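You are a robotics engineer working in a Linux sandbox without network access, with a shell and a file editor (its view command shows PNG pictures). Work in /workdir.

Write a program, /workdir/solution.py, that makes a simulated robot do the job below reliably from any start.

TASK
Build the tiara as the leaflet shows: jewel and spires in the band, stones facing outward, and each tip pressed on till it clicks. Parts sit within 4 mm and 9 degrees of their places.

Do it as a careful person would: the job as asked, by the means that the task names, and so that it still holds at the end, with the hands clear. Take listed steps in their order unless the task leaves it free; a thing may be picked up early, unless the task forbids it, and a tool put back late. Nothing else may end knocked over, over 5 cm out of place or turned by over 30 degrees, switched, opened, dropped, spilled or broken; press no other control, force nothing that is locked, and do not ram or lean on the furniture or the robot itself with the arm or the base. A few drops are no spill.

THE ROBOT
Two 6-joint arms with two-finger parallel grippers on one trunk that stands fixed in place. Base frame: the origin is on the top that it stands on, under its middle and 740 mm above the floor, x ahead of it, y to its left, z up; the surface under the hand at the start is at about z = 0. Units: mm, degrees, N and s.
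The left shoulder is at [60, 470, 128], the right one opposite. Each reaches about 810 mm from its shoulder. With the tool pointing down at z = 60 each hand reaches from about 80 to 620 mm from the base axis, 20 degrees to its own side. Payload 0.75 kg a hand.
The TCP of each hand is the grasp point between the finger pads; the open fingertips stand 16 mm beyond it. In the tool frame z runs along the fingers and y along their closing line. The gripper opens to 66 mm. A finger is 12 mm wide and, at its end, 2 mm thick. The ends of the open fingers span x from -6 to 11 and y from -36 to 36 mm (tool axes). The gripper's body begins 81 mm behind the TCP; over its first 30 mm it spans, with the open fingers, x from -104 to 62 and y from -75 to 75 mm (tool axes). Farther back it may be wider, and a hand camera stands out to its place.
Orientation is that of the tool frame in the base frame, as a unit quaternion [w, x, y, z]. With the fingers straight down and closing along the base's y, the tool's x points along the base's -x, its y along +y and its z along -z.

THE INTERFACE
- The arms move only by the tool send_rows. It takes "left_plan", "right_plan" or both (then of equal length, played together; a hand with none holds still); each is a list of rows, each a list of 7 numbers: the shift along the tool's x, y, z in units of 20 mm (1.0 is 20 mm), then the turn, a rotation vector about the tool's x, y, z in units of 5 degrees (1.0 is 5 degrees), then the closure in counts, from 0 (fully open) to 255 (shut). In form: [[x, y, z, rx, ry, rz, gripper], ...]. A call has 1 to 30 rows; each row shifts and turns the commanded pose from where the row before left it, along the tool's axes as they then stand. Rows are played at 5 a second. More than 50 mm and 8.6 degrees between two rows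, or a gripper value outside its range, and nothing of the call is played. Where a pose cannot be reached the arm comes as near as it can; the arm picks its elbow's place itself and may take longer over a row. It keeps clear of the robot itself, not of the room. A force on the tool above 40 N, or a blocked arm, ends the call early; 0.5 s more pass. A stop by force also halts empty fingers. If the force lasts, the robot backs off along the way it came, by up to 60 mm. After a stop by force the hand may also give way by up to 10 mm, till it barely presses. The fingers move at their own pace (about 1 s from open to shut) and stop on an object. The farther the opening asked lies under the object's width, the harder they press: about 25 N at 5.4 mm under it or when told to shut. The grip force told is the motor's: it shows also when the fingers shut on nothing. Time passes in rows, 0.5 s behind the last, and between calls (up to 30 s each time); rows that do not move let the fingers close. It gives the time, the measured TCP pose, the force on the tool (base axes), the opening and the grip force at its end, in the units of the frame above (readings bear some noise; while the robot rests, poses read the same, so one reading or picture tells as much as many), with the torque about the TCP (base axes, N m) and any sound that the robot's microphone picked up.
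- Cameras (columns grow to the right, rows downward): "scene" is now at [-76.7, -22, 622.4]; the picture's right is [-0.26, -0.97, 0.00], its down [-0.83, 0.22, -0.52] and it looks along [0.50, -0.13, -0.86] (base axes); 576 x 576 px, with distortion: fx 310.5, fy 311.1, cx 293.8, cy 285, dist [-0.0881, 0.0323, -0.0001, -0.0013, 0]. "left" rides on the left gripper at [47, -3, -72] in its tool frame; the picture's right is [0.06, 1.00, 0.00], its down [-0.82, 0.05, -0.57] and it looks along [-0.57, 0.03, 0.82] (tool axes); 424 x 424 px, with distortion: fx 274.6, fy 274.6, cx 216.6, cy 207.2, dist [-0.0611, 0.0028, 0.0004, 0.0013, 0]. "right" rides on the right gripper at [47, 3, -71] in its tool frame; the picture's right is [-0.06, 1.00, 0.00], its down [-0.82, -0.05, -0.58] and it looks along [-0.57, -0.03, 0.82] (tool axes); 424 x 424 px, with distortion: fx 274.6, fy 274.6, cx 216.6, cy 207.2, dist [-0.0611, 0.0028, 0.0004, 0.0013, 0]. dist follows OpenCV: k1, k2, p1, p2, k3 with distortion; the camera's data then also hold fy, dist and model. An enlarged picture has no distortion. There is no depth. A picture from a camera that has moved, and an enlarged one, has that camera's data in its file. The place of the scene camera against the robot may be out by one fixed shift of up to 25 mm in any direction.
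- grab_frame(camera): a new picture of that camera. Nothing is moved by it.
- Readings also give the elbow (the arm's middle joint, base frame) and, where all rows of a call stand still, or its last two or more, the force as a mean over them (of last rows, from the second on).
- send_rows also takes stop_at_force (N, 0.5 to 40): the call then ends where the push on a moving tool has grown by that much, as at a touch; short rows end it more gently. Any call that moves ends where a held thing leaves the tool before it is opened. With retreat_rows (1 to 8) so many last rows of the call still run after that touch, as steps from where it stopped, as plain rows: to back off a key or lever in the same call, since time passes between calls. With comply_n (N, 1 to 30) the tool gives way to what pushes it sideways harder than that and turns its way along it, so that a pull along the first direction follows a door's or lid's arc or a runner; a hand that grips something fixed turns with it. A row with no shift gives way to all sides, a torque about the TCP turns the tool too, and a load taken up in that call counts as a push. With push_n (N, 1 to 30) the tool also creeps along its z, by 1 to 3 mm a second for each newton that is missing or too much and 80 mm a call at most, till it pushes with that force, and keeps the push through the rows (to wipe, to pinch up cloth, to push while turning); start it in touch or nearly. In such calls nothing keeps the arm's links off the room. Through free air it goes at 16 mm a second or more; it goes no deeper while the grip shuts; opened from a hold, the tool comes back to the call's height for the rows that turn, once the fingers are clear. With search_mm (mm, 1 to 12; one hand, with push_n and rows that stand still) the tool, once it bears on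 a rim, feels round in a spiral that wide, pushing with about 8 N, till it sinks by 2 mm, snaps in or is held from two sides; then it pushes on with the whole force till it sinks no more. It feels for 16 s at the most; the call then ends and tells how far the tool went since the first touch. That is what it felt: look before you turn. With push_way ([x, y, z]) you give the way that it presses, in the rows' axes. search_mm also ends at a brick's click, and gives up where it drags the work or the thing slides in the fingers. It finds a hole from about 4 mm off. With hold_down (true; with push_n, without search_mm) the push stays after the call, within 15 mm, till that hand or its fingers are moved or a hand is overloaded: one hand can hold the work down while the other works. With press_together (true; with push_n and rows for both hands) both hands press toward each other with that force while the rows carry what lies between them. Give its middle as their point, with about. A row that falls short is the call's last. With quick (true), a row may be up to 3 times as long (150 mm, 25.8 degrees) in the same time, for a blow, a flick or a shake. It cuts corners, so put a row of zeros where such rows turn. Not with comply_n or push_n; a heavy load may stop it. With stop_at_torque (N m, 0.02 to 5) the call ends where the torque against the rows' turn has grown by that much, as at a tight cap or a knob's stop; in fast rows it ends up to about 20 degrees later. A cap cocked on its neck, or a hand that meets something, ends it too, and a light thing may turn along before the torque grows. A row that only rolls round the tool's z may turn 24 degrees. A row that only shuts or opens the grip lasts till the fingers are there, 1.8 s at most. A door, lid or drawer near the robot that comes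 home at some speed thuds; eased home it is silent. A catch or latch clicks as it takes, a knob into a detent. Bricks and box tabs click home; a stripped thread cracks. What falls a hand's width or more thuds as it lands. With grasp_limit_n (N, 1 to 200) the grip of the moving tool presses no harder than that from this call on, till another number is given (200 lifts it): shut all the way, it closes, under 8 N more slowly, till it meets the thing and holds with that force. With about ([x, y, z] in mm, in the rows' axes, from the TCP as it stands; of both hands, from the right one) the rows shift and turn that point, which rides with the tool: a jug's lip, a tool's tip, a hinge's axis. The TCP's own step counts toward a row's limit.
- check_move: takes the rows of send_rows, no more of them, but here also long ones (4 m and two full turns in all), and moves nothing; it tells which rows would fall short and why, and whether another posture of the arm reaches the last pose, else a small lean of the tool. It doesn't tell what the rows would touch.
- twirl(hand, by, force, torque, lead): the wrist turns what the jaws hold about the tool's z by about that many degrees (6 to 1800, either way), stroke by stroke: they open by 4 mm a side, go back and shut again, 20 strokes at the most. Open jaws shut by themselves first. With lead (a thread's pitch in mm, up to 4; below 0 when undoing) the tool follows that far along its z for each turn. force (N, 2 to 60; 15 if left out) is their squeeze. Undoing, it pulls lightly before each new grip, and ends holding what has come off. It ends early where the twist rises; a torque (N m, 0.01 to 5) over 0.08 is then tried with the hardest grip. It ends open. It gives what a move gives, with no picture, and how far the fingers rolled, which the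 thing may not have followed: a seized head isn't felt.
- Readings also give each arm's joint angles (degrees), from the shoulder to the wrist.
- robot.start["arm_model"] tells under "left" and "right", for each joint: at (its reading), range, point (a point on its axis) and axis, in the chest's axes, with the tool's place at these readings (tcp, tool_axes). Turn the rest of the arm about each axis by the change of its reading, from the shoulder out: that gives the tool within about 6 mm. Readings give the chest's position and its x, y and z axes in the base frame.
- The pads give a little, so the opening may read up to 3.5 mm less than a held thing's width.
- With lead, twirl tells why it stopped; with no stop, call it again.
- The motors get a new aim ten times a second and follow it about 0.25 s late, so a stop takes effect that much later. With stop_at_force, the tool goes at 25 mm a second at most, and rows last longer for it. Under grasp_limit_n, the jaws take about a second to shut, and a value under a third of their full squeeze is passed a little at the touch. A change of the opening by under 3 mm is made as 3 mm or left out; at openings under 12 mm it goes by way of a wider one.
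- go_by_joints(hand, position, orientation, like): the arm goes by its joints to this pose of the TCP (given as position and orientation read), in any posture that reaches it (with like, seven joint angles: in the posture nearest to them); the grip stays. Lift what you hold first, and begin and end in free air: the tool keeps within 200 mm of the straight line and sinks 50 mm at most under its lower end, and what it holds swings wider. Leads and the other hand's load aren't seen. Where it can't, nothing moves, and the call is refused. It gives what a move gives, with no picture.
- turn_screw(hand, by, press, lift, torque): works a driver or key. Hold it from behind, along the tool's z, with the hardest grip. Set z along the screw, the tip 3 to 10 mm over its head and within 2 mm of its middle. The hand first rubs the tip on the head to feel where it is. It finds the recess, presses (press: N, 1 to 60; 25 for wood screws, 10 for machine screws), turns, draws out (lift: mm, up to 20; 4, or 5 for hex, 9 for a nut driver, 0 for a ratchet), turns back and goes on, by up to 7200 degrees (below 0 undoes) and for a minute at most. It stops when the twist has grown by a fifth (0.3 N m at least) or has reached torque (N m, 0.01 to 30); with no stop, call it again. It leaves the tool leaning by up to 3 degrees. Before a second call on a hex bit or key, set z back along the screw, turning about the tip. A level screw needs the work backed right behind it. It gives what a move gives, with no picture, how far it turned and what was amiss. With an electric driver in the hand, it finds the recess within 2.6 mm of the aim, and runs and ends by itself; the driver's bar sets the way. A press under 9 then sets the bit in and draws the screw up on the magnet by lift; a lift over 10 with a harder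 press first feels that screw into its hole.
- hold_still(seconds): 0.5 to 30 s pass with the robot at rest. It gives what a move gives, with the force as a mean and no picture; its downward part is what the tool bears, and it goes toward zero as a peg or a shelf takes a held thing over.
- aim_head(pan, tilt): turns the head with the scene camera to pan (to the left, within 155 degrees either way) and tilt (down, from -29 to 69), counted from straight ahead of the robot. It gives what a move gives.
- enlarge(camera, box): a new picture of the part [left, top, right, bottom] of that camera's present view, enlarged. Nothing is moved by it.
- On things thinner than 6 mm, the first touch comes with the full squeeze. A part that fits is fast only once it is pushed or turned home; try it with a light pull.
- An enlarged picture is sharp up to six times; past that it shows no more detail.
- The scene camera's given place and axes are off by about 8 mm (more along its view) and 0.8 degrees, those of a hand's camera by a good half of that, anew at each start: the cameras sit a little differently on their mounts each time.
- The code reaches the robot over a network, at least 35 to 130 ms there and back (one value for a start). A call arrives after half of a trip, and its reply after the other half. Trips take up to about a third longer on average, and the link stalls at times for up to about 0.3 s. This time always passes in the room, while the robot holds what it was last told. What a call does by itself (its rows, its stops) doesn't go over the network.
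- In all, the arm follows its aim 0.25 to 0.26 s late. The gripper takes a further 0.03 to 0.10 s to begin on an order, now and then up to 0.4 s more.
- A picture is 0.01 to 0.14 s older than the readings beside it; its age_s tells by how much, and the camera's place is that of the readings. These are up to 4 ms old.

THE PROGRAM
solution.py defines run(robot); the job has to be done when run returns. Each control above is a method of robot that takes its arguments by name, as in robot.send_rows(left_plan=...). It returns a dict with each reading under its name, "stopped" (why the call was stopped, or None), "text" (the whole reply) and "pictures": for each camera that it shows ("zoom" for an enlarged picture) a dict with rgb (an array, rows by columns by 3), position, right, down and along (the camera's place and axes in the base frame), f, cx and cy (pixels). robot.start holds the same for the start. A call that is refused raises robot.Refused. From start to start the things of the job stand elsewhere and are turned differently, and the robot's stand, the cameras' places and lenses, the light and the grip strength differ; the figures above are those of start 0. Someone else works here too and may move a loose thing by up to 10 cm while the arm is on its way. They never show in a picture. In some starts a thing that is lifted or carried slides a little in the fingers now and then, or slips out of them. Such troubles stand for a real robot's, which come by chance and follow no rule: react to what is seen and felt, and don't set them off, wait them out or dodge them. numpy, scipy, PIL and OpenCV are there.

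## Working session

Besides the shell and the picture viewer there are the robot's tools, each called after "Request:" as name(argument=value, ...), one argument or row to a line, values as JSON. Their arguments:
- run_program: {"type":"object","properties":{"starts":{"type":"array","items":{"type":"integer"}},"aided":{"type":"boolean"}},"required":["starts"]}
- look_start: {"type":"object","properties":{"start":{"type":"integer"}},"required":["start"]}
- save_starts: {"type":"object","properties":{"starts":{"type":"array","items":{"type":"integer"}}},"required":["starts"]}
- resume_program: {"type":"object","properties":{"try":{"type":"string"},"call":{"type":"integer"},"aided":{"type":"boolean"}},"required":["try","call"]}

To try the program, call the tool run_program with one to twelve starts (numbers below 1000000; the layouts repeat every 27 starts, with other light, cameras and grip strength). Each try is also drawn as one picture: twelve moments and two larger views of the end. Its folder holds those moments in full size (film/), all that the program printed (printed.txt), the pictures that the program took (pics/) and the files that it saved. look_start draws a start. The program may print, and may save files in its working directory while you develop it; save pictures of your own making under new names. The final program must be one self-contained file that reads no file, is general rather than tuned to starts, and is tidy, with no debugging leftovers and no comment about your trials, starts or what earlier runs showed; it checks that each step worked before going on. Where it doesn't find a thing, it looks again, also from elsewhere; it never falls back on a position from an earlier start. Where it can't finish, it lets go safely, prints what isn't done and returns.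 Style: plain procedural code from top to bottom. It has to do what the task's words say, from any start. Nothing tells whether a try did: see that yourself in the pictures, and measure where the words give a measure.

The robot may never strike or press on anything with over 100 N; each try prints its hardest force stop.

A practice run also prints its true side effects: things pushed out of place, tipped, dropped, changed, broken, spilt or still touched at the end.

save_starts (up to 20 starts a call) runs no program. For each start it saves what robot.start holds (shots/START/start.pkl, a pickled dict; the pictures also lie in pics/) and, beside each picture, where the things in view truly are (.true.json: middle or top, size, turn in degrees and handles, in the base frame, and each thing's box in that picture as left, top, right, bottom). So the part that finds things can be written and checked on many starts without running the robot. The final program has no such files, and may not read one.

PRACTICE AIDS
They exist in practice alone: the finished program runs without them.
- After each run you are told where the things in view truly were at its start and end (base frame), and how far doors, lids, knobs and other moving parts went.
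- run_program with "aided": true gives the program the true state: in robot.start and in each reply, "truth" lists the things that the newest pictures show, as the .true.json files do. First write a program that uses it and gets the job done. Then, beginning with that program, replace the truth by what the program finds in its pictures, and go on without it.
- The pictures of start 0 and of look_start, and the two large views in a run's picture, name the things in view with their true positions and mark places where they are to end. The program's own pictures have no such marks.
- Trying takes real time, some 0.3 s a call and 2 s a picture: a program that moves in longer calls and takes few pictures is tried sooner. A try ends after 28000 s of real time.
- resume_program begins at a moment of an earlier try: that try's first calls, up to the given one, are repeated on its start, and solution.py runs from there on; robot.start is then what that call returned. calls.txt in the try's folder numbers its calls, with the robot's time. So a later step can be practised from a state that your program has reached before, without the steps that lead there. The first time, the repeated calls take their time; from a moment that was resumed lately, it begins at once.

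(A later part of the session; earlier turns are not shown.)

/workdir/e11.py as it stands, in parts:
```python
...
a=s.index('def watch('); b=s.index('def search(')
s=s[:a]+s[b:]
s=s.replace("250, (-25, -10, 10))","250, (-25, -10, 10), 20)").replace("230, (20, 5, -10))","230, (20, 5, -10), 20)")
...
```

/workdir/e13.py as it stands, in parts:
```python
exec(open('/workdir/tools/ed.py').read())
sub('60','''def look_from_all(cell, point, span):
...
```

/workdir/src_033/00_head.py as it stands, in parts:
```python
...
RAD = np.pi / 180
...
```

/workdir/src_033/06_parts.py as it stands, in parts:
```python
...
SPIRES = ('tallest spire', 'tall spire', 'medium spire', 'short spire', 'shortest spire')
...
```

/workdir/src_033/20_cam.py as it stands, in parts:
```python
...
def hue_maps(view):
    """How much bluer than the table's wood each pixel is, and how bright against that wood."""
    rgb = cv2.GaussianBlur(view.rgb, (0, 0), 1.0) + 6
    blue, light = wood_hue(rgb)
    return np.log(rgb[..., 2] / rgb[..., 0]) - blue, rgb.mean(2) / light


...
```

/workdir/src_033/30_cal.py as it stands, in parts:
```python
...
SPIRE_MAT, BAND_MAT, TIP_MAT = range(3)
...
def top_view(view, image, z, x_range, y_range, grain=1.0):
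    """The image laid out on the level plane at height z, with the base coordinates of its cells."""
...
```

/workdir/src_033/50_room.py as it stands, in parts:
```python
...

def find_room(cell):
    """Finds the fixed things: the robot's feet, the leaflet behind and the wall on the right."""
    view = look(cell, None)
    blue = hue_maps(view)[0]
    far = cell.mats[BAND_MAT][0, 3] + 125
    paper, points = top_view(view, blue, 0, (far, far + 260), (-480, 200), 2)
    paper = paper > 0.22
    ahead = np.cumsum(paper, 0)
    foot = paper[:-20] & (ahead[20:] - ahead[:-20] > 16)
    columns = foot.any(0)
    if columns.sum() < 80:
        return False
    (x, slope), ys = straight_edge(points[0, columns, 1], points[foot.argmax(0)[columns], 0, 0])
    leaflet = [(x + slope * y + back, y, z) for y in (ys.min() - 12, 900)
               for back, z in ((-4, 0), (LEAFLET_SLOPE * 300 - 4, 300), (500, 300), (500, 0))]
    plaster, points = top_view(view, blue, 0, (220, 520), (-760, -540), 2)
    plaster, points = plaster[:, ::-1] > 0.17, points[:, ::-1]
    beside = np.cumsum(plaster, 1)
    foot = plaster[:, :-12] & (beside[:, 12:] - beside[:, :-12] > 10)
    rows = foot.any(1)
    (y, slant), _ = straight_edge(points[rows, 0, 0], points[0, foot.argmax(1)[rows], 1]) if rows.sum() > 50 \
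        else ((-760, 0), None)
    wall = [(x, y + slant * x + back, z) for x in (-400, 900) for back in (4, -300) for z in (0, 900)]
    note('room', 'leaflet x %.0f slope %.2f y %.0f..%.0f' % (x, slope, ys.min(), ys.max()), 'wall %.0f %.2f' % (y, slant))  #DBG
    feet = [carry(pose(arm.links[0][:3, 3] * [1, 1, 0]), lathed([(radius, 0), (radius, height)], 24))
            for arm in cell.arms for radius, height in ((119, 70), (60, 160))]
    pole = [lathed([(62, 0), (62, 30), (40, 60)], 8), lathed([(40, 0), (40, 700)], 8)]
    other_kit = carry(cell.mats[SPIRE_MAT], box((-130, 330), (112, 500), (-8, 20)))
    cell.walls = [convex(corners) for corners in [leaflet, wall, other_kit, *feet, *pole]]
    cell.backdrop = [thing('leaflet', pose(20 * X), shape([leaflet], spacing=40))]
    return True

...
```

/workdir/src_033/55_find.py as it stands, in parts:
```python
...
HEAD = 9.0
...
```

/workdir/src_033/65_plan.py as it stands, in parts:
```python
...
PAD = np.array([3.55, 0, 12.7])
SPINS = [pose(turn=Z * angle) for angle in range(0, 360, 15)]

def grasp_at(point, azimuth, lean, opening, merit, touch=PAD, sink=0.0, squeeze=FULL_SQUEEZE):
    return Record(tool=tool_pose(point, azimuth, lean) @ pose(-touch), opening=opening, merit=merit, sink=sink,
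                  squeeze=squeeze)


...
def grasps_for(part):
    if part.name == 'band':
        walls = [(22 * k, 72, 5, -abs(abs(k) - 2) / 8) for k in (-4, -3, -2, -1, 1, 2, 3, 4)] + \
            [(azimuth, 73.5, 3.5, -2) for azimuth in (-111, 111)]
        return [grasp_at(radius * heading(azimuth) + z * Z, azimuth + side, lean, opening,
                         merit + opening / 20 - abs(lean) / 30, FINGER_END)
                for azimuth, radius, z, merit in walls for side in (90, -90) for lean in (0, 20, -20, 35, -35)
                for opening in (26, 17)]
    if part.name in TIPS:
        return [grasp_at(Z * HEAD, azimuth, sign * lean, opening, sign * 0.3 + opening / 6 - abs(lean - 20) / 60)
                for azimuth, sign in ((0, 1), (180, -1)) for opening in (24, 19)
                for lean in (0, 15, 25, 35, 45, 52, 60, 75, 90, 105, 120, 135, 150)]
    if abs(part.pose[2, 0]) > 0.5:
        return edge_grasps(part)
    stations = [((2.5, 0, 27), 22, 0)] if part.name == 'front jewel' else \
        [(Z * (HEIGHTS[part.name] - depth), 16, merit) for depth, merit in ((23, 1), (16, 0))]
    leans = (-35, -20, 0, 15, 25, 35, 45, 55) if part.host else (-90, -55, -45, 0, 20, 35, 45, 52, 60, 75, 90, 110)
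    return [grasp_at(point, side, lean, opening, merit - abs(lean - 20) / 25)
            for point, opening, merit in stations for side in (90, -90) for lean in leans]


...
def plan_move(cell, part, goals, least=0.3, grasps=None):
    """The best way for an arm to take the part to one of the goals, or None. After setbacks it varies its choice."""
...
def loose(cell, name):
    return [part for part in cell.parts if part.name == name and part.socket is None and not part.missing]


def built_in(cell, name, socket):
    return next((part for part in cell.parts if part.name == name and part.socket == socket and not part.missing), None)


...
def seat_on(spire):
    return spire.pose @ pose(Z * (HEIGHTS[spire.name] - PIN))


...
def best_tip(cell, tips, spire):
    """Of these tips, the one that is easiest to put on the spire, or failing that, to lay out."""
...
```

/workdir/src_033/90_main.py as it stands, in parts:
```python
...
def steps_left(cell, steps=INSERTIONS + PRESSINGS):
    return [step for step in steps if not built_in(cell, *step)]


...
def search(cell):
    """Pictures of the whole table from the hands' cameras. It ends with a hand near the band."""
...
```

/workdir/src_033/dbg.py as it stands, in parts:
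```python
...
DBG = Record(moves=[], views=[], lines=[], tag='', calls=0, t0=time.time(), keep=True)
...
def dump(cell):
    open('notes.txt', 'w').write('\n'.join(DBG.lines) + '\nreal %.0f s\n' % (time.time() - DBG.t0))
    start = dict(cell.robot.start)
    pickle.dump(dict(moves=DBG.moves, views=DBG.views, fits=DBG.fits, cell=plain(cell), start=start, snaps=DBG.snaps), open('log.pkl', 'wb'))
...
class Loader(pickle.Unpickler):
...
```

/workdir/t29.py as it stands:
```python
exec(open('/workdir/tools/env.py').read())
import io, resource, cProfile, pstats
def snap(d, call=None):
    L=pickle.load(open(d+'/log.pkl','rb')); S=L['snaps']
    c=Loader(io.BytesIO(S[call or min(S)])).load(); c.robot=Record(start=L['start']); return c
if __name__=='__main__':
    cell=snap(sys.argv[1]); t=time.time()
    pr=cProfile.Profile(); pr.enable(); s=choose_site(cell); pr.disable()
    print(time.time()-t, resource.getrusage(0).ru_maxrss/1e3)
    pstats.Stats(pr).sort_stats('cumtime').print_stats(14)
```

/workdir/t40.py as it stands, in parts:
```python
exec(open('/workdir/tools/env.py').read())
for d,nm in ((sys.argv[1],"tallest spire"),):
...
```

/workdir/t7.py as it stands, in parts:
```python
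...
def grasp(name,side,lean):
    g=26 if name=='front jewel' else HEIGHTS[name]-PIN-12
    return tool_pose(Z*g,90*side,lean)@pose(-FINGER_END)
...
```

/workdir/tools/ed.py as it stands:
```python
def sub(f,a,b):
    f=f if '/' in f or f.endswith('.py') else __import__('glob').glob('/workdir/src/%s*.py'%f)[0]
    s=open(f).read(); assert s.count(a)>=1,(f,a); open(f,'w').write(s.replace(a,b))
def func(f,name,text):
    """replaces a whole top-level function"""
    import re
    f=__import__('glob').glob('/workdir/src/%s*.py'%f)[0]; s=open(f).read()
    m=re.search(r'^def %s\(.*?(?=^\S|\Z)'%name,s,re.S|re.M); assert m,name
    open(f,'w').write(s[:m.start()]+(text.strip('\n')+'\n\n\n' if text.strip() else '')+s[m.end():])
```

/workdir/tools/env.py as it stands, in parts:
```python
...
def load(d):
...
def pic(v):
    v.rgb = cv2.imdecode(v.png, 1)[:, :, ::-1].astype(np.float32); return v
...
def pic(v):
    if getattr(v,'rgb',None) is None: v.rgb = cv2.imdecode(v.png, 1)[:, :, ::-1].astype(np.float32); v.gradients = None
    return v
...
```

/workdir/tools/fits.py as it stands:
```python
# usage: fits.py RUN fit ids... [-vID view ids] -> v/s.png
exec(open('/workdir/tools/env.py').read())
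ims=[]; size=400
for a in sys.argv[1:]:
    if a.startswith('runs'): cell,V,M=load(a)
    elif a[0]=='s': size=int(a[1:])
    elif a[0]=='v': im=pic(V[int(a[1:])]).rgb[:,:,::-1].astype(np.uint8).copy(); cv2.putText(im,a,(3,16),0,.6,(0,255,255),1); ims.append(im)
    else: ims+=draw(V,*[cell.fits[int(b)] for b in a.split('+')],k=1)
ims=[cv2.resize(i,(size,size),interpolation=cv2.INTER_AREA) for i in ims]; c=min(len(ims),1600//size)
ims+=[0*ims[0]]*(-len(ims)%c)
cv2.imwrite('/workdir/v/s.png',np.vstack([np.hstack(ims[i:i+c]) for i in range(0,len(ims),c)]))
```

View /workdir/v/s.png

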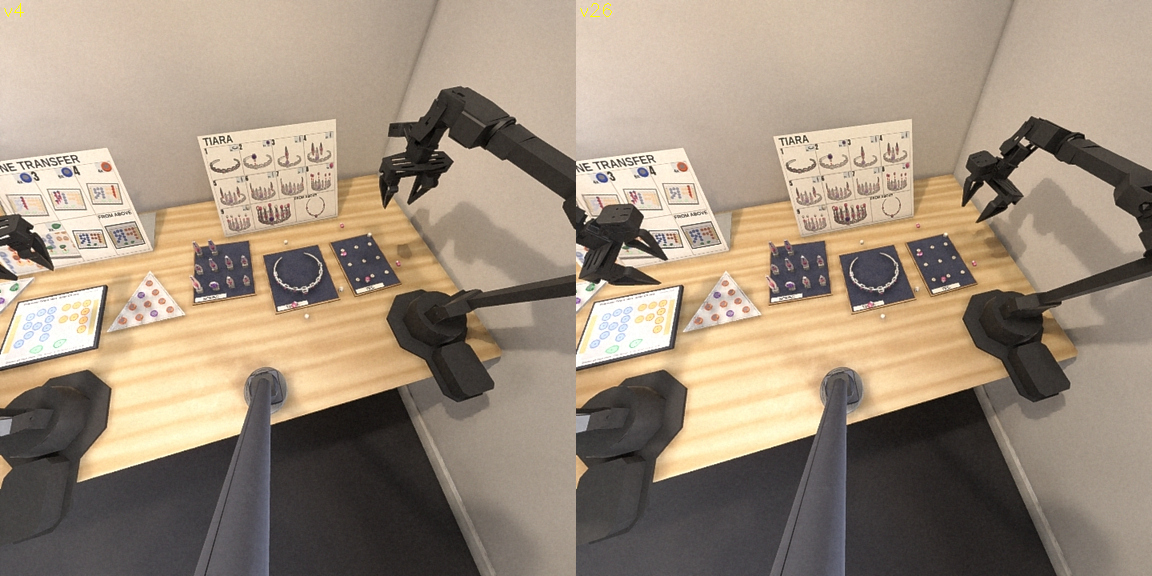

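```bash
cd /workdir; export OMP_NUM_THREADS=1; cat > t52.py <<'E'
exec(open('/workdir/tools/env.py').read())
import re
DBG.keep=False
out=[]
for d in sorted(glob.glob('runs/02[56]_*')+glob.glob('runs/03[134]_*')):
    if not os.path.exists(d+'/log.pkl'): continue
    cell,V,M=load(d)
    ids=[int(m) -1 for m in re.findall(r'v(\d+)\] room leaf',open(d+'/notes.txt').read())]
    vs=[V[i] for i in ids]
    for v in vs: v.arm=None; v.screens=[]
    out.append((int(d.split('start')[1]),[m.copy() for m in cell.mats],[a.links for a in cell.arms],[vars(v) for v in vs]))
pickle.dump(out,open('/tmp/rooms.pkl','wb')); print(len(out))
E
python t52.py; cat > t53.py <<'E'
exec(open('/workdir/tools/env.py').read())
R=pickle.load(open('/tmp/rooms.pkl','rb')); ims=[]
for s,mats,links,vs in R:
    if s in (88,61,79,52,69,86):
        v=pic(Record(**vs[-1])); b=hue_maps(v)[0]
        p,pts=top_view(v,b,0,(400,700),(-480,200),2)
        im=cv2.applyColorMap(np.clip(p/0.5*255,0,255).astype(np.uint8),cv2.COLORMAP_JET)[::-1,::-1]
        im=cv2.resize(im,None,fx=1.5,fy=1.5,interpolation=0); cv2.putText(im,str(s),(3,18),0,.7,(255,255,255),2); ims.append(im)
cv2.imwrite('v/s.png',np.vstack([np.hstack(ims[:3]),np.hstack(ims[3:])]))
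E
python t53.py
```

```text
51
```

View /workdir/v/s.png

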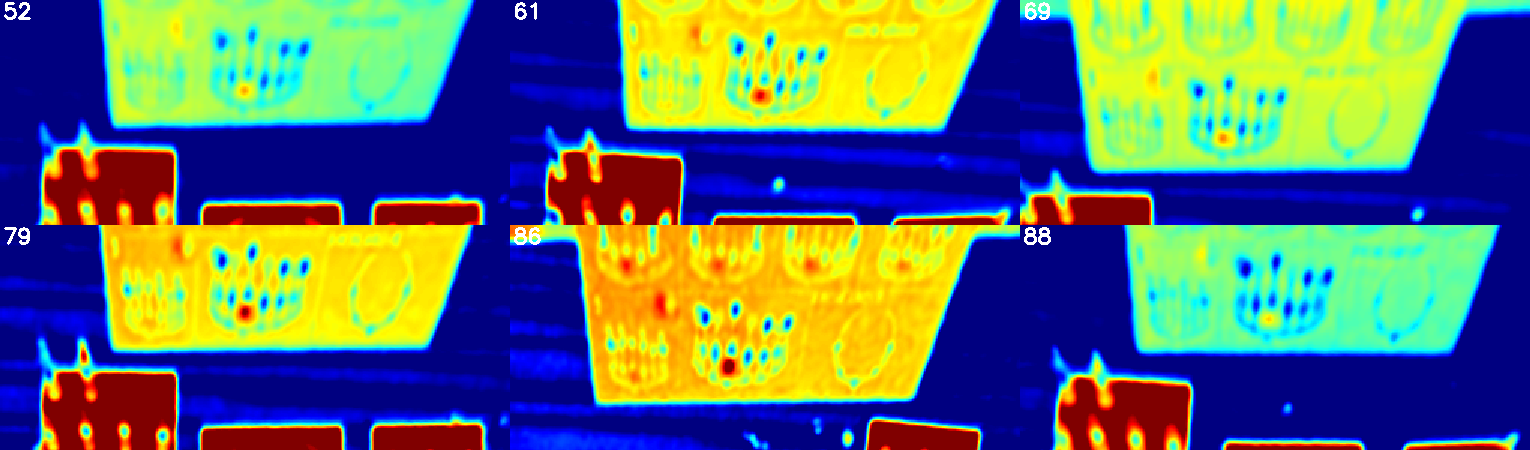

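```bash
cd /workdir; export OMP_NUM_THREADS=1; cat > t54.py <<'E'
exec(open('/workdir/tools/env.py').read())
R=pickle.load(open('/tmp/rooms.pkl','rb')); rows=[]
for s,mats,links,vs in R:
    v=pic(Record(**vs[-1])); b=hue_maps(v)[0]
    far=mats[BAND_MAT][0,3]+125
    p,pts=top_view(v,b,0,(far,far+260),(-480,200),2)
    w,pts2=top_view(v,b,0,(220,520),(-760,-540),2)
    wood=top_view(v,b,0,(far-5,far+20),(-400,-50),2)[0]
    rows.append((s,*np.percentile(p,[15,75]),*np.percentile(wood,[50,95]),*np.percentile(w,[10,75])))
a=np.array(rows); print(np.percentile(a[:,1:],[0,10,50,90,100],axis=0))
print(a[np.argsort(a[:,2])[:4]]); print(a[np.argsort(a[:,6])[:4]])
E
python t54.py; grep -n "def felt_mask" -A14 src/30_cal.py; sed -n 145,162p src/30_cal.py
```

```text
[[-0.1   0.24 -0.09 -0.01 -0.15  0.2 ]
 [-0.08  0.27 -0.05  0.03 -0.11  0.23]
 [-0.06  0.29  0.01  0.08 -0.05  0.27]
 [-0.03  0.32  0.04  0.58  0.    0.3 ]
 [-0.01  0.35  0.07  0.66  0.02  0.33]]
[[88.   -0.1   0.24 -0.04 -0.01 -0.14  0.24]
 [52.   -0.1   0.25 -0.03  0.03 -0.14  0.22]
 [90.   -0.06  0.26 -0.    0.07 -0.13  0.23]
 [73.   -0.08  0.27 -0.03  0.02 -0.08  0.21]]
[[60.   -0.1   0.3  -0.02  0.03 -0.15  0.2 ]
 [73.   -0.08  0.27 -0.03  0.02 -0.08  0.21]
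 [52.   -0.1   0.25 -0.03  0.03 -0.14  0.22]
 [65.   -0.04  0.28  0.01  0.06 -0.11  0.22]]
57:def felt_mask(view):
58-    blue, light = hue_maps(view)
59-    return (blue > 0.45) & (light < 0.68) & (light > 0.15), (blue < 0.25) & (light > 0.28)
60-
61-
62-def felt_border(view):
63-    """Pixels where felt meets wood, with their normals toward the wood."""
64-    felt, wood = felt_mask(view)
65-    felt = cv2.morphologyEx(felt.astype(np.uint8), cv2.MORPH_OPEN, np.ones((3, 3)))
66-    outlines = cv2.findContours(felt, cv2.RETR_EXTERNAL, cv2.CHAIN_APPROX_NONE)[0]
67-    pixels = np.vstack([np.zeros((1, 2))] + [line[::2, 0] for line in outlines if len(line) > 60])
68-    soft = cv2.GaussianBlur(felt.astype(np.float32), (0, 0), 2.5)
69-    normals = -unit(sample(np.dstack([cv2.Sobel(soft, -1, 1, 0), cv2.Sobel(soft, -1, 0, 1)]), pixels))
70-    steps = np.arange(-3, 4.01, 0.5)
71-    red = sample(cv2.GaussianBlur(view.rgb[..., 0], (0, 0), 0.8), pixels[:, None] + steps[:, None] * normals[:, None])
def find_mats(cell):
    """Finds the three felt mats, which lie side by side, in the scene picture."""
    view = look(cell, None)
    felt, points = top_view(view, felt_mask(view)[0].astype(np.float32), MAT_TOP, (20, 560), (-650, 350))
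    felt = cv2.morphologyEx((felt > 0.5).astype(np.uint8), cv2.MORPH_OPEN, np.ones((3, 3)))
    felt = cv2.morphologyEx(felt, cv2.MORPH_CLOSE, np.ones((11, 11)))
    _, labels, stats, _ = cv2.connectedComponentsWithStats(felt)
    found = []
    for label in 1 + np.argsort(-stats[1:, cv2.CC_STAT_AREA]):
        (x, y), sides, yaw = cv2.minAreaRect(points[labels == label][:, :2].astype(np.float32))
        if 120 < min(sides) and max(sides) < 250 and len(found) < 3:
            found.append([x, y, (yaw + 45) % 90 - 45])
    if len(found) < 3:
        return False
    use_state(cell, np.r_[np.ravel(sorted(found, key=lambda mat: -mat[1])), cell.state[9:]])
    return calibrate(cell, view, (12, 8, 5, 3, 2, 1.5, 1.2))
```

```bash
cd /workdir; export OMP_NUM_THREADS=1; cat > e14.py <<'E'
exec(open('/workdir/tools/ed.py').read())
sub('50','''def find_room(cell):''','''def beyond_wood(blue):
    """Which cells of a strip, partly wood and partly white, are the white ones. The felt is far bluer than both."""
    wood, white = np.percentile(blue, (12, 75))
    return (blue > wood + max(0.68 * (white - wood), 0.15)) & (blue < white + 0.2)


def find_room(cell):''')
sub('50',"    paper = paper > 0.22\n","    paper = beyond_wood(paper)\n")
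sub('50',"plaster[:, ::-1] > 0.17,","beyond_wood(plaster)[:, ::-1],")
E
python e14.py; cat > t55.py <<'E'
exec(open('/workdir/tools/env.py').read())
R=pickle.load(open('/tmp/rooms.pkl','rb')); rows=[]
def note(*a): global last; last=' '.join(a[1:])
for s,mats,links,vs in sorted(R,key=lambda r:(r[0]%27,r[0])):
    o=[]
    for v in (vs[0],vs[-1]):
        v=pic(Record(**v)); look=lambda c,a: v
        cell=Record(mats=mats,arms=[Record(links=l) for l in links]); ok=find_room(cell); o.append(last.replace('leaflet x ','').replace('slope ','') if ok else 'NONE')
    rows.append('%d %d %s [%s]'%(s%27,s,o[1],o[0].split()[0]+' '+o[0].split()[-2] if o[0]!='NONE' else 'NONE'))
for i in range(0,len(rows),2): print('  |  '.join(rows[i:i+2]))
E
python t55.py
```

```text
0 54 526 0.01 y -334..86 wall -582 -0.00 [516 -585]  |  0 81 526 0.01 y -334..84 wall -583 -0.00 [505 -586]
1 55 477 0.03 y -350..68 wall -585 0.00 [465 -594]  |  1 82 476 0.03 y -350..68 wall -585 -0.00 [454 -576]
2 56 439 0.01 y -390..30 wall -582 0.00 [438 -586]  |  2 83 441 0.01 y -388..28 wall -584 0.00 [431 -575]
2 110 438 0.00 y -388..30 wall -584 0.01 [449 -589]  |  3 57 499 0.03 y -418..0 wall -633 -0.01 [492 -645]
3 84 499 0.03 y -414..0 wall -631 -0.01 [501 -615]  |  4 58 472 -0.01 y -318..100 wall -584 0.02 [484 -583]
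4 85 474 -0.00 y -320..98 wall -583 0.01 [464 -580]  |  5 59 467 -0.01 y -338..80 wall -585 0.02 [462 -589]
5 86 463 -0.01 y -336..84 wall -583 0.01 [474 -600]  |  6 60 525 0.02 y -356..56 wall -629 -0.02 [522 -637]
6 87 529 0.03 y -360..56 wall -631 -0.01 [538 -645]  |  7 61 529 0.00 y -378..40 wall -630 -0.01 [507 -649]
7 88 530 0.00 y -374..40 wall -632 -0.00 [526 -614]  |  8 62 449 -0.02 y -308..112 wall -584 0.00 [437 -589]
8 89 451 -0.02 y -304..112 wall -581 -0.00 [478 -575]  |  9 63 471 -0.02 y -320..100 wall -634 -0.00 [488 -643]
9 90 473 -0.02 y -316..100 wall -636 0.01 [486 -631]  |  10 64 460 0.08 y -190..198 wall -579 -0.00 [470 -577]
10 91 460 0.08 y -188..198 wall -582 0.01 [483 -573]  |  11 65 476 0.03 y -368..48 wall -680 -0.02 [482 -687]
12 66 513 0.02 y -316..104 wall -582 0.00 [528 -587]  |  13 67 518 0.00 y -384..34 wall -632 -0.01 [516 -618]
13 94 518 -0.00 y -388..30 wall -630 -0.02 [503 -638]  |  14 68 529 -0.02 y -338..78 wall -631 -0.01 [515 -617]
15 69 473 -0.01 y -316..100 wall -581 0.01 [480 -601]  |  16 70 501 -0.00 y -296..120 wall -583 -0.01 [508 -760]
17 71 528 -0.02 y -344..68 wall -632 -0.00 [526 -616]  |  17 98 531 -0.01 y -346..70 wall -629 -0.01 [508 -630]
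18 45 535 0.01 y -378..36 wall -631 -0.01 [538 -624]  |  18 72 534 0.01 y -380..36 wall -627 -0.02 [529 -622]
19 46 468 0.03 y -368..50 wall -583 -0.00 [471 -760]  |  19 73 468 0.03 y -368..48 wall -584 0.00 [470 -572]
20 47 467 0.01 y -356..64 wall -587 0.02 [460 -574]  |  20 74 467 0.01 y -354..62 wall -585 0.01 [467 -590]
21 75 527 0.01 y -378..38 wall -630 -0.01 [522 -635]  |  21 102 528 0.01 y -374..40 wall -632 -0.00 [549 -632]
21 129 528 0.01 y -380..38 wall -632 -0.00 [544 -632]  |  22 49 465 0.03 y -300..118 wall -582 0.00 [468 -760]
22 76 466 0.03 y -300..118 wall -583 0.00 [479 -596]  |  23 50 515 -0.01 y -364..50 wall -629 -0.01 [517 -645]
23 77 516 -0.00 y -364..54 wall -630 0.00 [512 -624]  |  24 51 497 -0.08 y -360..50 wall -584 -0.00 [489 -578]
24 78 500 -0.08 y -360..54 wall -584 0.00 [508 -589]  |  25 52 531 -0.02 y -368..46 wall -632 0.00 [518 -636]
25 79 533 -0.02 y -370..46 wall -633 0.01 [536 -643]  |  26 53 469 0.04 y -336..80 wall -584 0.00 [487 -576]
26 80 469 0.05 y -334..80 wall -584 0.00 [482 -575]
```

```bash
cd /workdir; export OMP_NUM_THREADS=1; grep -h -m1 "room leaf" runs/033_start70/notes.txt runs/025_start46/notes.txt runs/025_start49/notes.txt; cat > t53.py <<'E'
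exec(open('/workdir/tools/env.py').read())
R=pickle.load(open('/tmp/rooms.pkl','rb')); ims=[]
for s,mats,links,vs in R:
    if s in (70,46,49,88):
        v=pic(Record(**vs[0])); b=hue_maps(v)[0]
        p,pts=top_view(v,b,0,(220,520),(-760,-540),2); c=top_view(v,v.rgb,0,(220,520),(-760,-540),2)[0]
        print(s,np.percentile(p,(12,50,75)))
        im=np.hstack([cv2.applyColorMap(np.clip(p/0.5*255,0,255).astype(np.uint8),cv2.COLORMAP_JET)[::-1,::-1],c[::-1,::-1,::-1].astype(np.uint8),np.dstack([beyond_wood(p)[::-1,::-1]*np.uint8(255)]*3)])
        cv2.putText(im,str(s),(3,18),0,.7,(255,255,255),2); ims.append(im)
cv2.imwrite('v/s.png',np.hstack(ims))
E
python t53.py
```

```text
[7 v5] room leaflet x 510 slope -0.02 y -272..142 wall -563 0.00
[7 v5] room leaflet x 472 slope 0.03 y -340..76 wall -554 -0.00
[7 v5] room leaflet x 469 slope 0.03 y -280..138 wall -563 0.01
46 [0.23 0.26 0.28]
49 [0.24 0.29 0.32]
70 [0.22 0.27 0.29]
88 [-0.09  0.21  0.23]
```

View /workdir/v/s.png

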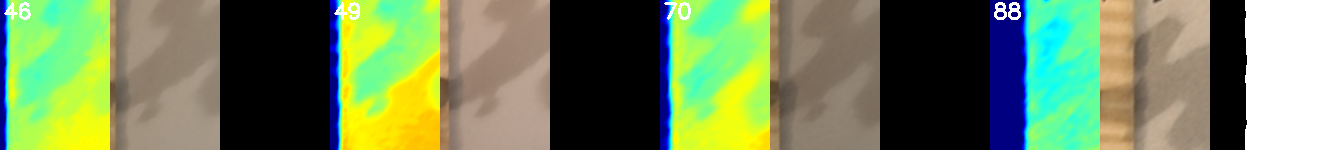

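```bash
cd /workdir; export OMP_NUM_THREADS=1; python - <<'E'
exec(open('/workdir/tools/ed.py').read())
sub('50','''    wood, white = np.percentile(blue, (12, 75))
    return (blue > wood + max(0.68 * (white - wood), 0.15)) & (blue < white + 0.2)''','''    wood, white = min(np.percentile(blue, 12), 0), np.percentile(blue, 75)
    return (blue > wood + max(0.68 * (white - wood), 0.15)) & (blue < white + 0.2)''')
E
python t55.py | grep -oE "wall -[0-9]+ [-0-9.]+ \[[0-9]+ -[0-9]+" | awk '{printf "%s/%s ", $2, $5}'; echo; sed -n 755,775p runs/034_start86/notes.txt | cut -c1-180; grep -n "PLAN\|SITS\|TROUBLE" runs/034_start86/notes.txt | awk -F: '$1>740 && $1<960' | cut -c1-150; grep -B1 "TROUBLE the tall" runs/034_start86/notes.txt | cut -c1-170
```

```text
-582/-585 -583/-586 -585/-594 -585/-576 -583/-586 -584/-576 -584/-589 -633/-645 -631/-615 -584/-583 -582/-580 -585/-589 -583/-600 -629/-637 -631/-645 -630/-649 -632/-614 -584/-589 -581/-574 -634/-643 -636/-631 -580/-577 -582/-571 -680/-687 -582/-587 -632/-618 -630/-638 -631/-617 -582/-601 -583/-564 -632/-616 -629/-630 -631/-624 -627/-622 -583/-555 -584/-572 -587/-573 -586/-590 -630/-635 -632/-632 -632/-632 -583/-563 -582/-596 -629/-645 -630/-624 -584/-577 -584/-589 -632/-636 -633/-643 -584/-576 -584/-575 
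[977 v429] press 4.6 0 [-0.8  -0.8   5.82] F [-5.  -6.3 -0.2] w 12.5
[978 v429] press 4.6 4 [0.04 0.12 5.66] F [-0.4  1.4  6.8] w 12.5
[979 v429] press 4.5 8 [0.28 0.08 5.34] F [0.7 0.7 6.9] w 12.5
[980 v429] press 4.1 12 [-0.01 -0.22  5.06] F [-0.4 -0.5  7.3] w 12.5
[981 v429] press 3.9 16 [0.46 0.22 4.01] F [1.5 1.1 8.5] w 12.5
[982 v429] press 2.8 20 [0.83 0.41 3.59] F [ 2.2  1.7 10.8] w 12.5
[983 v429] press 2.4 24 [ 0.16 -0.14  2.93] F [-1.  -1.  12.5] w 12.5
[984 v429] TEXT heard: snap
[984 v429] press 1.7 28 [ 0.19 -0.71  0.24] F [-2.3  0.4 12.5] w 12.5
[984 v429] lean 0.2
[985 v429] upright err [-0.5  -0.7   0.21 -0.23 -0.14  0.31] F [-5.8 -6.6 -0.8] w 12.5 25.2 q [  56.    8.  105.   14.   73. -118.]
[990 v432] fit 401 pearl tip views [429, 430, 431] n [147, 126, 130] score 0.62 moved [-0.01 -0.31  0.36 -0.31  0.37  0.15] slack 0.28
[990 v432] SITS True [-0.01 -0.31  0.36 -0.31  0.37  0.15]
[990 v432] PLAN pearl tip right ease 5.0 opening 24 lean [25, 24] [ 104.31 -330.47   -0.26] [200.85 -92.44  81.42]
[997 v435] again 0.57 pearl tip [ 103.3  -331.41    8.  ] [ 104.3  -330.41    8.74]
[997 v435] rests 402 pearl tip [(0, 159, 58, 0.51), (1, -166, 42, 0.51), (78, 92, 21, 0.4), (90, 93, 19, 0.32), (80, 70, 18, 0.39)]
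[1000 v435] home_in 1 [-0.18 -0.12  0.16]
[1001 v435] at grasp err [ 0.09  0.65 -0.13  0.2  -0.02 -0.01] F [ 1.9 -0.4  3.3] w 23.6 0.0 q [ 85.  -4. 144. -10.  64. -17.]
[1002 v435] shut err [ 0.16  0.36 -0.42  0.03 -0.05  0.09] F [0.5 1.4 5.9] w 12.9 24.7 q [ 85.  -4. 144. -10.  64. -17.]
[1009 v438] fit 403 tall spire views [435, 436, 437] n [56, 4, 0] score 0.25 moved [ 0.17 -0.1   0.05  0.47  0.13 -0.05] slack 0.03
[1009 v438] TROUBLE the tall spire is not where it was
767:[990 v432] SITS True [-0.01 -0.31  0.36 -0.31  0.37  0.15]
768:[990 v432] PLAN pearl tip right ease 5.0 opening 24 lean [25, 24] [ 104.31 -330.47   -0.26] [200.85 -92.44  81.42]
775:[1009 v438] TROUBLE the tall spire is not where it was
804:[1077 v496] PLAN pearl tip right ease 5.0 opening 24 lean [25, 24] [ 105.92 -331.81   -0.28] [200.94 -92.28  81.52]
818:[1100 v505] TROUBLE the tall spire is not where it was
896:[1259 v616] PLAN pearl tip right ease 5.0 opening 24 lean [25, 24] [ 106.78 -332.3     0.03] [200.74 -92.2   81.71]
903:[1278 v622] TROUBLE the tall spire is not where it was
936:[1346 v680] PLAN pearl tip right ease 5.0 opening 19 lean [25, 24] [ 108.07 -333.26   -0.26] [200.91 -92.2   81.6 ]
[1009 v438] fit 403 tall spire views [435, 436, 437] n [56, 4, 0] score 0.25 moved [ 0.17 -0.1   0.05  0.47  0.13 -0.05] slack 0.03
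[1009 v438] TROUBLE the tall spire is not where it was
--
[1100 v505] fit 427 tall spire views [502, 503, 504] n [126, 0, 0] score 0.30 moved [ 0.54 -0.15  0.02  0.18 -0.68  0.4 ] slack 0.04
[1100 v505] TROUBLE the tall spire is not where it was
--
[1278 v622] fit 474 tall spire views [619, 620, 621] n [79, 0, 0] score 0.25 moved [ 0.13  0.01 -0.03 -0.04  0.39 -0.06] slack 0.01
[1278 v622] TROUBLE the tall spire is not where it was
```

```bash
cd /workdir; export OMP_NUM_THREADS=1; python tools/fits.py runs/034_start86 s400 403 v438 427 >/dev/null; sed -n 936,965p runs/034_start86/notes.txt | grep -E "tall spire|line up|SITS|snap" | cut -c1-150; python - <<'E'
import glob,re,numpy as np
rows=[]
for f in sorted(glob.glob('runs/03[134]_*/notes.txt')):
    L=open(f).read().split('\n')
    for i,l in enumerate(L[:-1]):
        m=re.search(r'fit \d+ (.* spire) views \[(.*?)\] n \[(.*?)\] score ([0-9.]+)',l)
        if m and ('tip views' in L[i+1] and L[i+1][:12]==l[:12] or 'spire is not where' in L[i+1]):
            n=sorted([int(x) for x in m.group(3).split(',')]+[0])[::-1]; rows.append((n[0],n[1],float(m.group(4))))
a=np.array(rows); print(len(a),np.percentile(a,[0,1,3,10,50],axis=0))
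E
```

```text
[1363 v686] fit 495 tall spire views [683, 684, 685] n [98, 0, 0] score 0.33 moved [-0.51  0.17 -0.01 -0.01  0.8   0.48] slack 0.04
[1363 v686] line up 0 [ 1.24 -0.43 14.19] tilt 1.7
[1369 v689] fit 500 tall spire views [686, 687, 688] n [128, 0, 0] score 0.36 moved [-1.81  0.86 -0.16 -0.28  1.73  1.58] slack 0.14
[1369 v689] line up 1 [-0.39 -1.47  9.86] tilt 2.8
[1375 v692] fit 504 tall spire views [689, 690, 691] n [125, 3, 13] score 0.37 moved [-0.17  0.04 -0.12 -0.13  0.02  0.44] slack 0.07
[1375 v692] line up 2 [0.1  0.02 9.34] tilt 0.4
623 [[5.6000e+01 0.0000e+00 2.5000e-01]
 [1.2522e+02 0.0000e+00 3.3000e-01]
 [2.1032e+02 7.7660e+01 4.4660e-01]
 [2.2500e+02 1.4360e+02 4.9000e-01]
 [2.9000e+02 2.2200e+02 5.5000e-01]]
```

View /workdir/v/s.png

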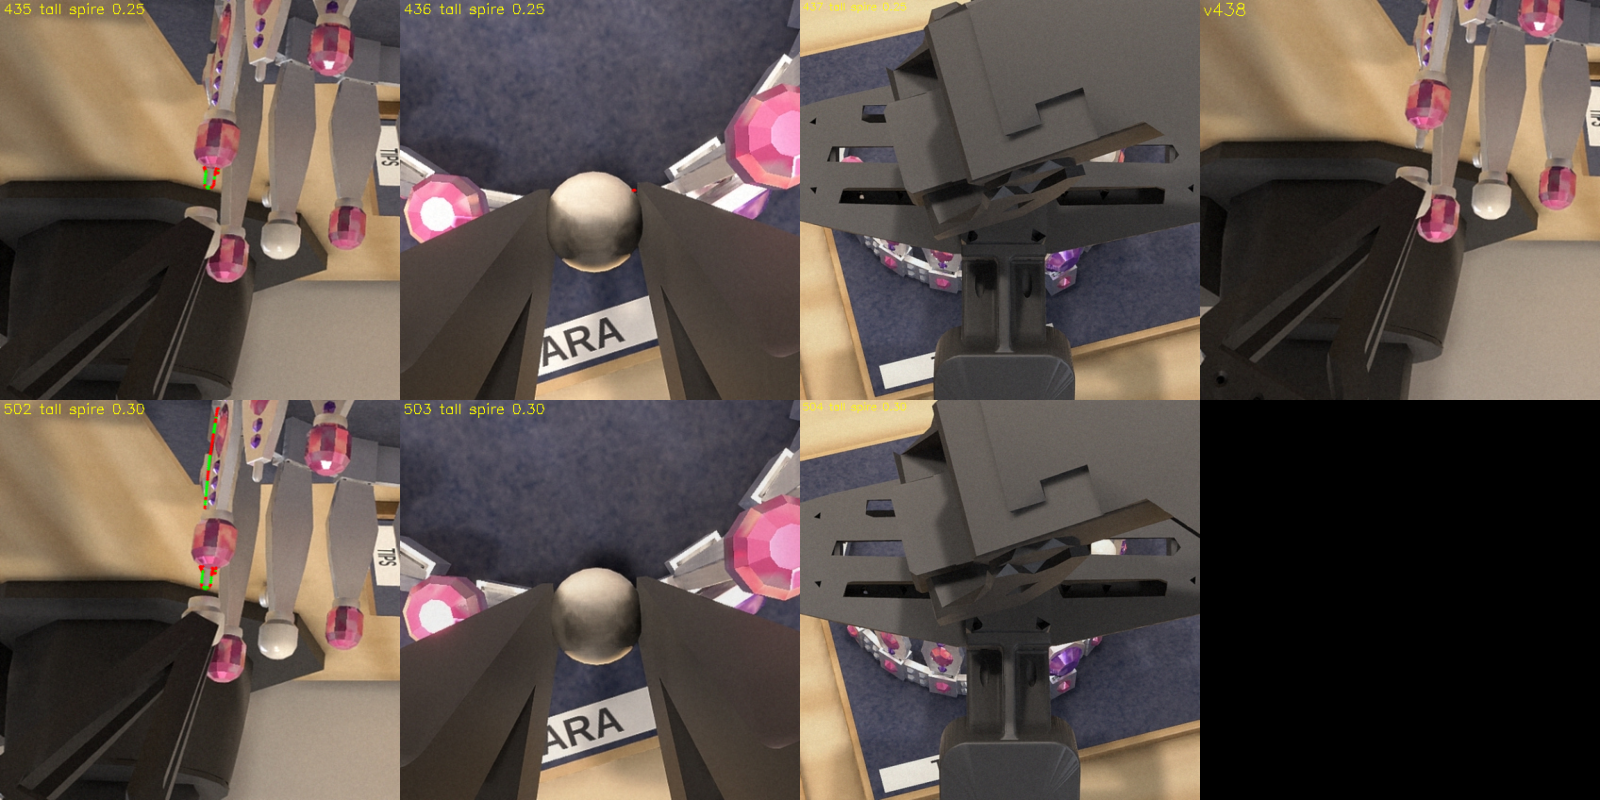

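```bash
cd /workdir; export OMP_NUM_THREADS=1; cat > t56.py <<'E'
exec(open('/workdir/tools/env.py').read())
import re,collections
res=collections.defaultdict(list)
for d in sorted(glob.glob('runs/02[56]_*')+glob.glob('runs/03[134]_*')):
    if not os.path.exists(d+'/log.pkl'): continue
    P=pickle.load(open(d+'/log.pkl','rb')); F,V,M=P['fits'],P['views'],P['moves']
    L=open(d+'/notes.txt').read().split('\n'); host=None; first=False
    for i,l in enumerate(L[:-1]):
        if 'PLAN' in l: first=True
        m=re.search(r'fit (\d+) (.* spire) views',l)
        if m: host=F[int(m.group(1))]
        if ' line up ' in l and ' press ' in L[i+1] and first:
            first=False
            call=int(l[1:].split()[0]); mv=[x for x in M if x['call']<=call][-1]
            j=i+1
            while re.search(r'\] (press|TEXT|lean|upright)',L[j]): j+=1
            ok=any('snap' in x for x in L[i:j])
            T=mv['tool']; k=[k for k,v in enumerate(host['views']) if V[v]['arm']==mv['arm']]
            n=len(host['points'][k[0]]) if k else -1
            lean=np.arccos(-T[2,2])/RAD*np.sign(-T[2,0])
            res[(mv['arm'][0],int(round(lean/10))*10)].append((n,ok,host['fitness'].mean()))
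for k in sorted(res):
    a=np.array(res[k],float); print(k,len(a),'n %d..%d'%(a[:,0].min(),np.median(a[:,0])),'ok %.2f'%a[:,1].mean(),'score min %.2f'%a[:,2].min())
E
python t56.py
```

```text
('l', 50) 1 n 221..221 ok 1.00 score min 0.54
('r', -60) 18 n 140..220 ok 0.94 score min 0.47
('r', -50) 8 n 72..167 ok 1.00 score min 0.45
('r', -40) 9 n 83..151 ok 1.00 score min 0.42
('r', -30) 4 n 36..57 ok 0.75 score min 0.41
('r', -20) 15 n 2..66 ok 0.73 score min 0.37
('r', 0) 4 n 145..226 ok 1.00 score min 0.41
('r', 10) 49 n 187..238 ok 0.94 score min 0.53
('r', 20) 90 n 85..257 ok 0.93 score min 0.44
('r', 30) 8 n 174..226 ok 0.75 score min 0.50
('r', 40) 33 n 190..204 ok 0.97 score min 0.44
('r', 50) 169 n 132..192 ok 0.92 score min 0.43
('r', 60) 24 n 157..179 ok 0.88 score min 0.47
```

```bash
cd /workdir; export OMP_NUM_THREADS=1; python - <<'E'
exec(open('/workdir/tools/ed.py').read())
sub('65','''        return [grasp_at(Z * HEAD, azimuth, sign * lean, opening, sign * 0.3 + opening / 6 - abs(lean - 20) / 60)
                for azimuth, sign in ((0, 1), (180, -1)) for opening in (24, 19)
                for lean in (0, 15, 25, 35, 45, 52, 60, 75, 90, 105, 120, 135, 150)]
''','''        return [grasp_at(Z * HEAD, azimuth, sign * lean, opening,
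                         sign * 0.3 + opening / 6 - abs(lean - 20) / 60 - 3 * (sign * lean in BLIND_LEANS))
                for azimuth, sign in ((0, 1), (180, -1)) for opening in (24, 19)
                for lean in (0, 15, 25, 35, 45, 52, 60, 75, 90, 105, 120, 135, 150)]
''')
sub('65','''SPINS = [''','''BLIND_LEANS = (-15, -25, -35)      # at these a tip in the fingers hides the pin below it from the hand's camera
SPINS = [''')
E
cat > t57.py <<'E'
exec(open('/workdir/t29.py').read().split("if __name__")[0])
import re
DBG.keep=False
for d in sorted(glob.glob('runs/03[134]_*')):
    P=pickle.load(open(d+'/log.pkl','rb')); M=P['moves']; S=P['snaps']
    L=open(d+'/notes.txt').read().split('\n'); plan=None
    for i,l in enumerate(L[:-1]):
        if 'PLAN' in l: plan=l
        if ' line up ' in l and ' press ' in L[i+1] and plan:
            call=int(l[1:].split()[0]); mv=[x for x in M if x['call']<=call][-1]; T=mv['tool']
            lean=np.arccos(-T[2,2])/RAD*np.sign(-T[2,0])
            if -38<lean<-10:
                cell=Loader(io.BytesIO(S[int(plan[1:].split()[0])])).load(); cell.robot=Record(start=P['start'])
                name,socket=steps_left(cell)[0]; spire=built_in(cell,SPIRES[abs(socket)],socket)
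                tip=best_tip(cell,[t for t in loose(cell,name) if t.host is None],spire); p=plan_move(cell,tip,[seat_on(spire)],2)
                T=p and p.goal@p.grasp.tool
                print(d[5:],name,socket,int(lean),'->',p and ('%.1f'%p.ease,int(np.arccos(-T[2,2])/RAD*np.sign(-T[2,0]))))
            plan=None
E
python t57.py; sed -n 300,375p runs/034_start91/notes.txt | grep -E "PLAN|line up|entered|down|band views|TROUBLE" | cut -c1-150 | tail -42
```

```text
031_start110 pearl tip 3 -23 -> ('3.8', 24)
031_start60 pearl tip -3 -24 -> ('5.0', -14)
031_start63 pearl tip 3 -25 -> ('4.3', 34)
031_start65 pearl tip 3 -22 -> ('2.7', 0)
031_start98 pearl tip -3 -23 -> ('3.0', -44)
033_start129 pearl tip 3 -21 -> ('3.6', 51)
033_start70 pearl tip 3 -21 -> ('2.9', 0)
034_start84 pearl tip 3 -25 -> ('2.9', -44)
034_start86 pearl tip -1 -20 -> ('2.3', -44)
034_start87 pearl tip -3 -23 -> ('2.3', -44)
034_start89 pearl tip -3 -24 -> ('2.5', 34)
034_start90 pearl tip -1 -25 -> ('4.1', 15)
[255 v129] line up 0 [-0.15 -0.64 26.75] tilt 2.7
[263 v132] fit 196 band views [129, 130, 131] n [493, 524, 205] score 0.60 moved [ 0.02 -0.07  0.01 -0.    0.    0.01] slack 0.59
[263 v132] line up 1 [ 0.08 -0.79 17.25] tilt 0.1
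[271 v135] fit 200 band views [132, 133, 134] n [489, 531, 206] score 0.59 moved [ 0.11  0.14 -0.01  0.    0.   -0.04] slack 0.70
[271 v135] line up 2 [ 0.47 -2.09 18.21] tilt 0.7
[277 v138] fit 204 band views [135, 136, 137] n [507, 524, 204] score 0.61 moved [-0.16 -0.01 -0.01  0.    0.    0.02] slack 0.53
[277 v138] line up 3 [-0.56  1.11 16.22] tilt 0.7
[284 v141] fit 208 band views [138, 139, 140] n [499, 525, 200] score 0.60 moved [ 0.08 -0.04 -0.    0.    0.   -0.  ] slack 0.59
[284 v141] line up 4 [-0.19 -0.89 17.25] tilt 0.5
[285 v141] entered err [ 1.16  0.28  9.54 -0.19 -0.51 -0.06] F [-0.1 -2.1  2.8] w 2.8 30.7 q [-76.  31.  75.  -1.  41.  -1.]
[286 v141] down 0 err [ 1.39 -1.55  8.93 -0.76 -0.66 -0.09] F [-0.1  0.5  8.4] w 2.8 31.5 q [-76.  31.  75.  -1.  41.  -1.]
[287 v141] down 5 err [ 1.42 -2.27  8.87 -1.38 -0.61 -0.01] F [-1.7  3.7  6.7] w 3.0 31.1 q [-76.  31.  75.  -2.  40.  -1.]
[288 v141] down 10 err [ 1.18 -1.85  8.9  -1.08 -0.65 -0.3 ] F [-0.4  5.7  5.9] w 3.0 30.4 q [-76.  31.  75.  -2.  40.  -1.]
[293 v144] fit 212 band views [141, 142, 143] n [489, 533, 213] score 0.60 moved [-0.2   0.22  0.01 -0.    0.   -0.19] slack 0.50
[293 v144] line up 0 [ 1.77 -2.7  21.61] tilt 2.5
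[298 v147] fit 217 band views [144, 145, 146] n [486, 530, 203] score 0.62 moved [-0.05  0.07 -0.   -0.    0.    0.02] slack 0.47
[298 v147] line up 1 [-0.46  0.64 16.62] tilt 0.4
[306 v150] fit 221 band views [147, 148, 149] n [493, 533, 203] score 0.61 moved [ 0.13 -0.18  0.01 -0.    0.   -0.  ] slack 0.56
[306 v150] line up 2 [-0.42  0.63 16.52] tilt 0.5
[307 v150] entered err [-0.59 -1.42  8.84 -0.48  0.09  0.12] F [ 1.5 -5.   7. ] w 2.8 31.3 q [-76.  32.  72.  -2.  44.  -1.]
[308 v150] down 0 err [ 0.14 -3.15  8.92 -1.18 -0.23  0.01] F [ 0.7 -0.6  9.7] w 3.0 31.0 q [-76.  32.  72.  -2.  43.  -1.]
[309 v150] down 5 err [ 0.2  -3.13  9.06 -1.48 -0.3   0.02] F [ 1.1 -5.2 11.8] w 3.0 30.8 q [-76.  32.  73.  -2.  43.  -1.]
[310 v150] down 10 err [ 0.17 -3.13  9.06 -1.49 -0.27 -0.02] F [-1.4  1.2  8.4] w 3.0 31.0 q [-76.  32.  73.  -2.  43.  -0.]
[315 v153] fit 225 band views [150, 151, 152] n [508, 535, 203] score 0.61 moved [-0.21  0.41 -0.02  0.   -0.   -0.26] slack 0.55
[315 v153] line up 0 [-0.7  -0.69 19.61] tilt 0.4
[323 v156] fit 230 band views [153, 154, 155] n [502, 517, 209] score 0.61 moved [ 0.11  0.01 -0.01 -0.   -0.   -0.02] slack 0.64
[323 v156] line up 1 [ 0.15  0.74 16.77] tilt 0.2
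[328 v159] fit 234 band views [156, 157, 158] n [495, 519, 209] score 0.63 moved [-0.17 -0.05 -0.   -0.   -0.    0.04] slack 0.47
[328 v159] line up 2 [-0.43  0.51 16.67] tilt 0.5
[329 v159] entered err [ 0.19 -1.53  8.73 -0.6  -0.21 -0.13] F [ 0.2 -1.5  2.6] w 2.8 31.1 q [-76.  32.  72.  -2.  44.  -0.]
[330 v159] down 0 err [ 0.38 -2.18  7.97 -0.92  0.05  0.1 ] F [-1.1  2.9  8.5] w 2.8 30.4 q [-76.  32.  72.  -3.  44.  -0.]
[331 v159] down 5 err [-0.05 -2.76  8.05 -1.06 -0.32 -0.  ] F [ 2.1 -5.4 11.3] w 2.8 30.8 q [-76.  32.  72.  -2.  43.  -1.]
[332 v159] down 10 err [ 0.06 -2.45  8.07 -1.23 -0.29 -0.01] F [-2.3  4.8  8. ] w 2.8 30.7 q [-76.  32.  73.  -2.  43.  -1.]
[333 v159] TROUBLE the tallest spire does not go into its slot
```

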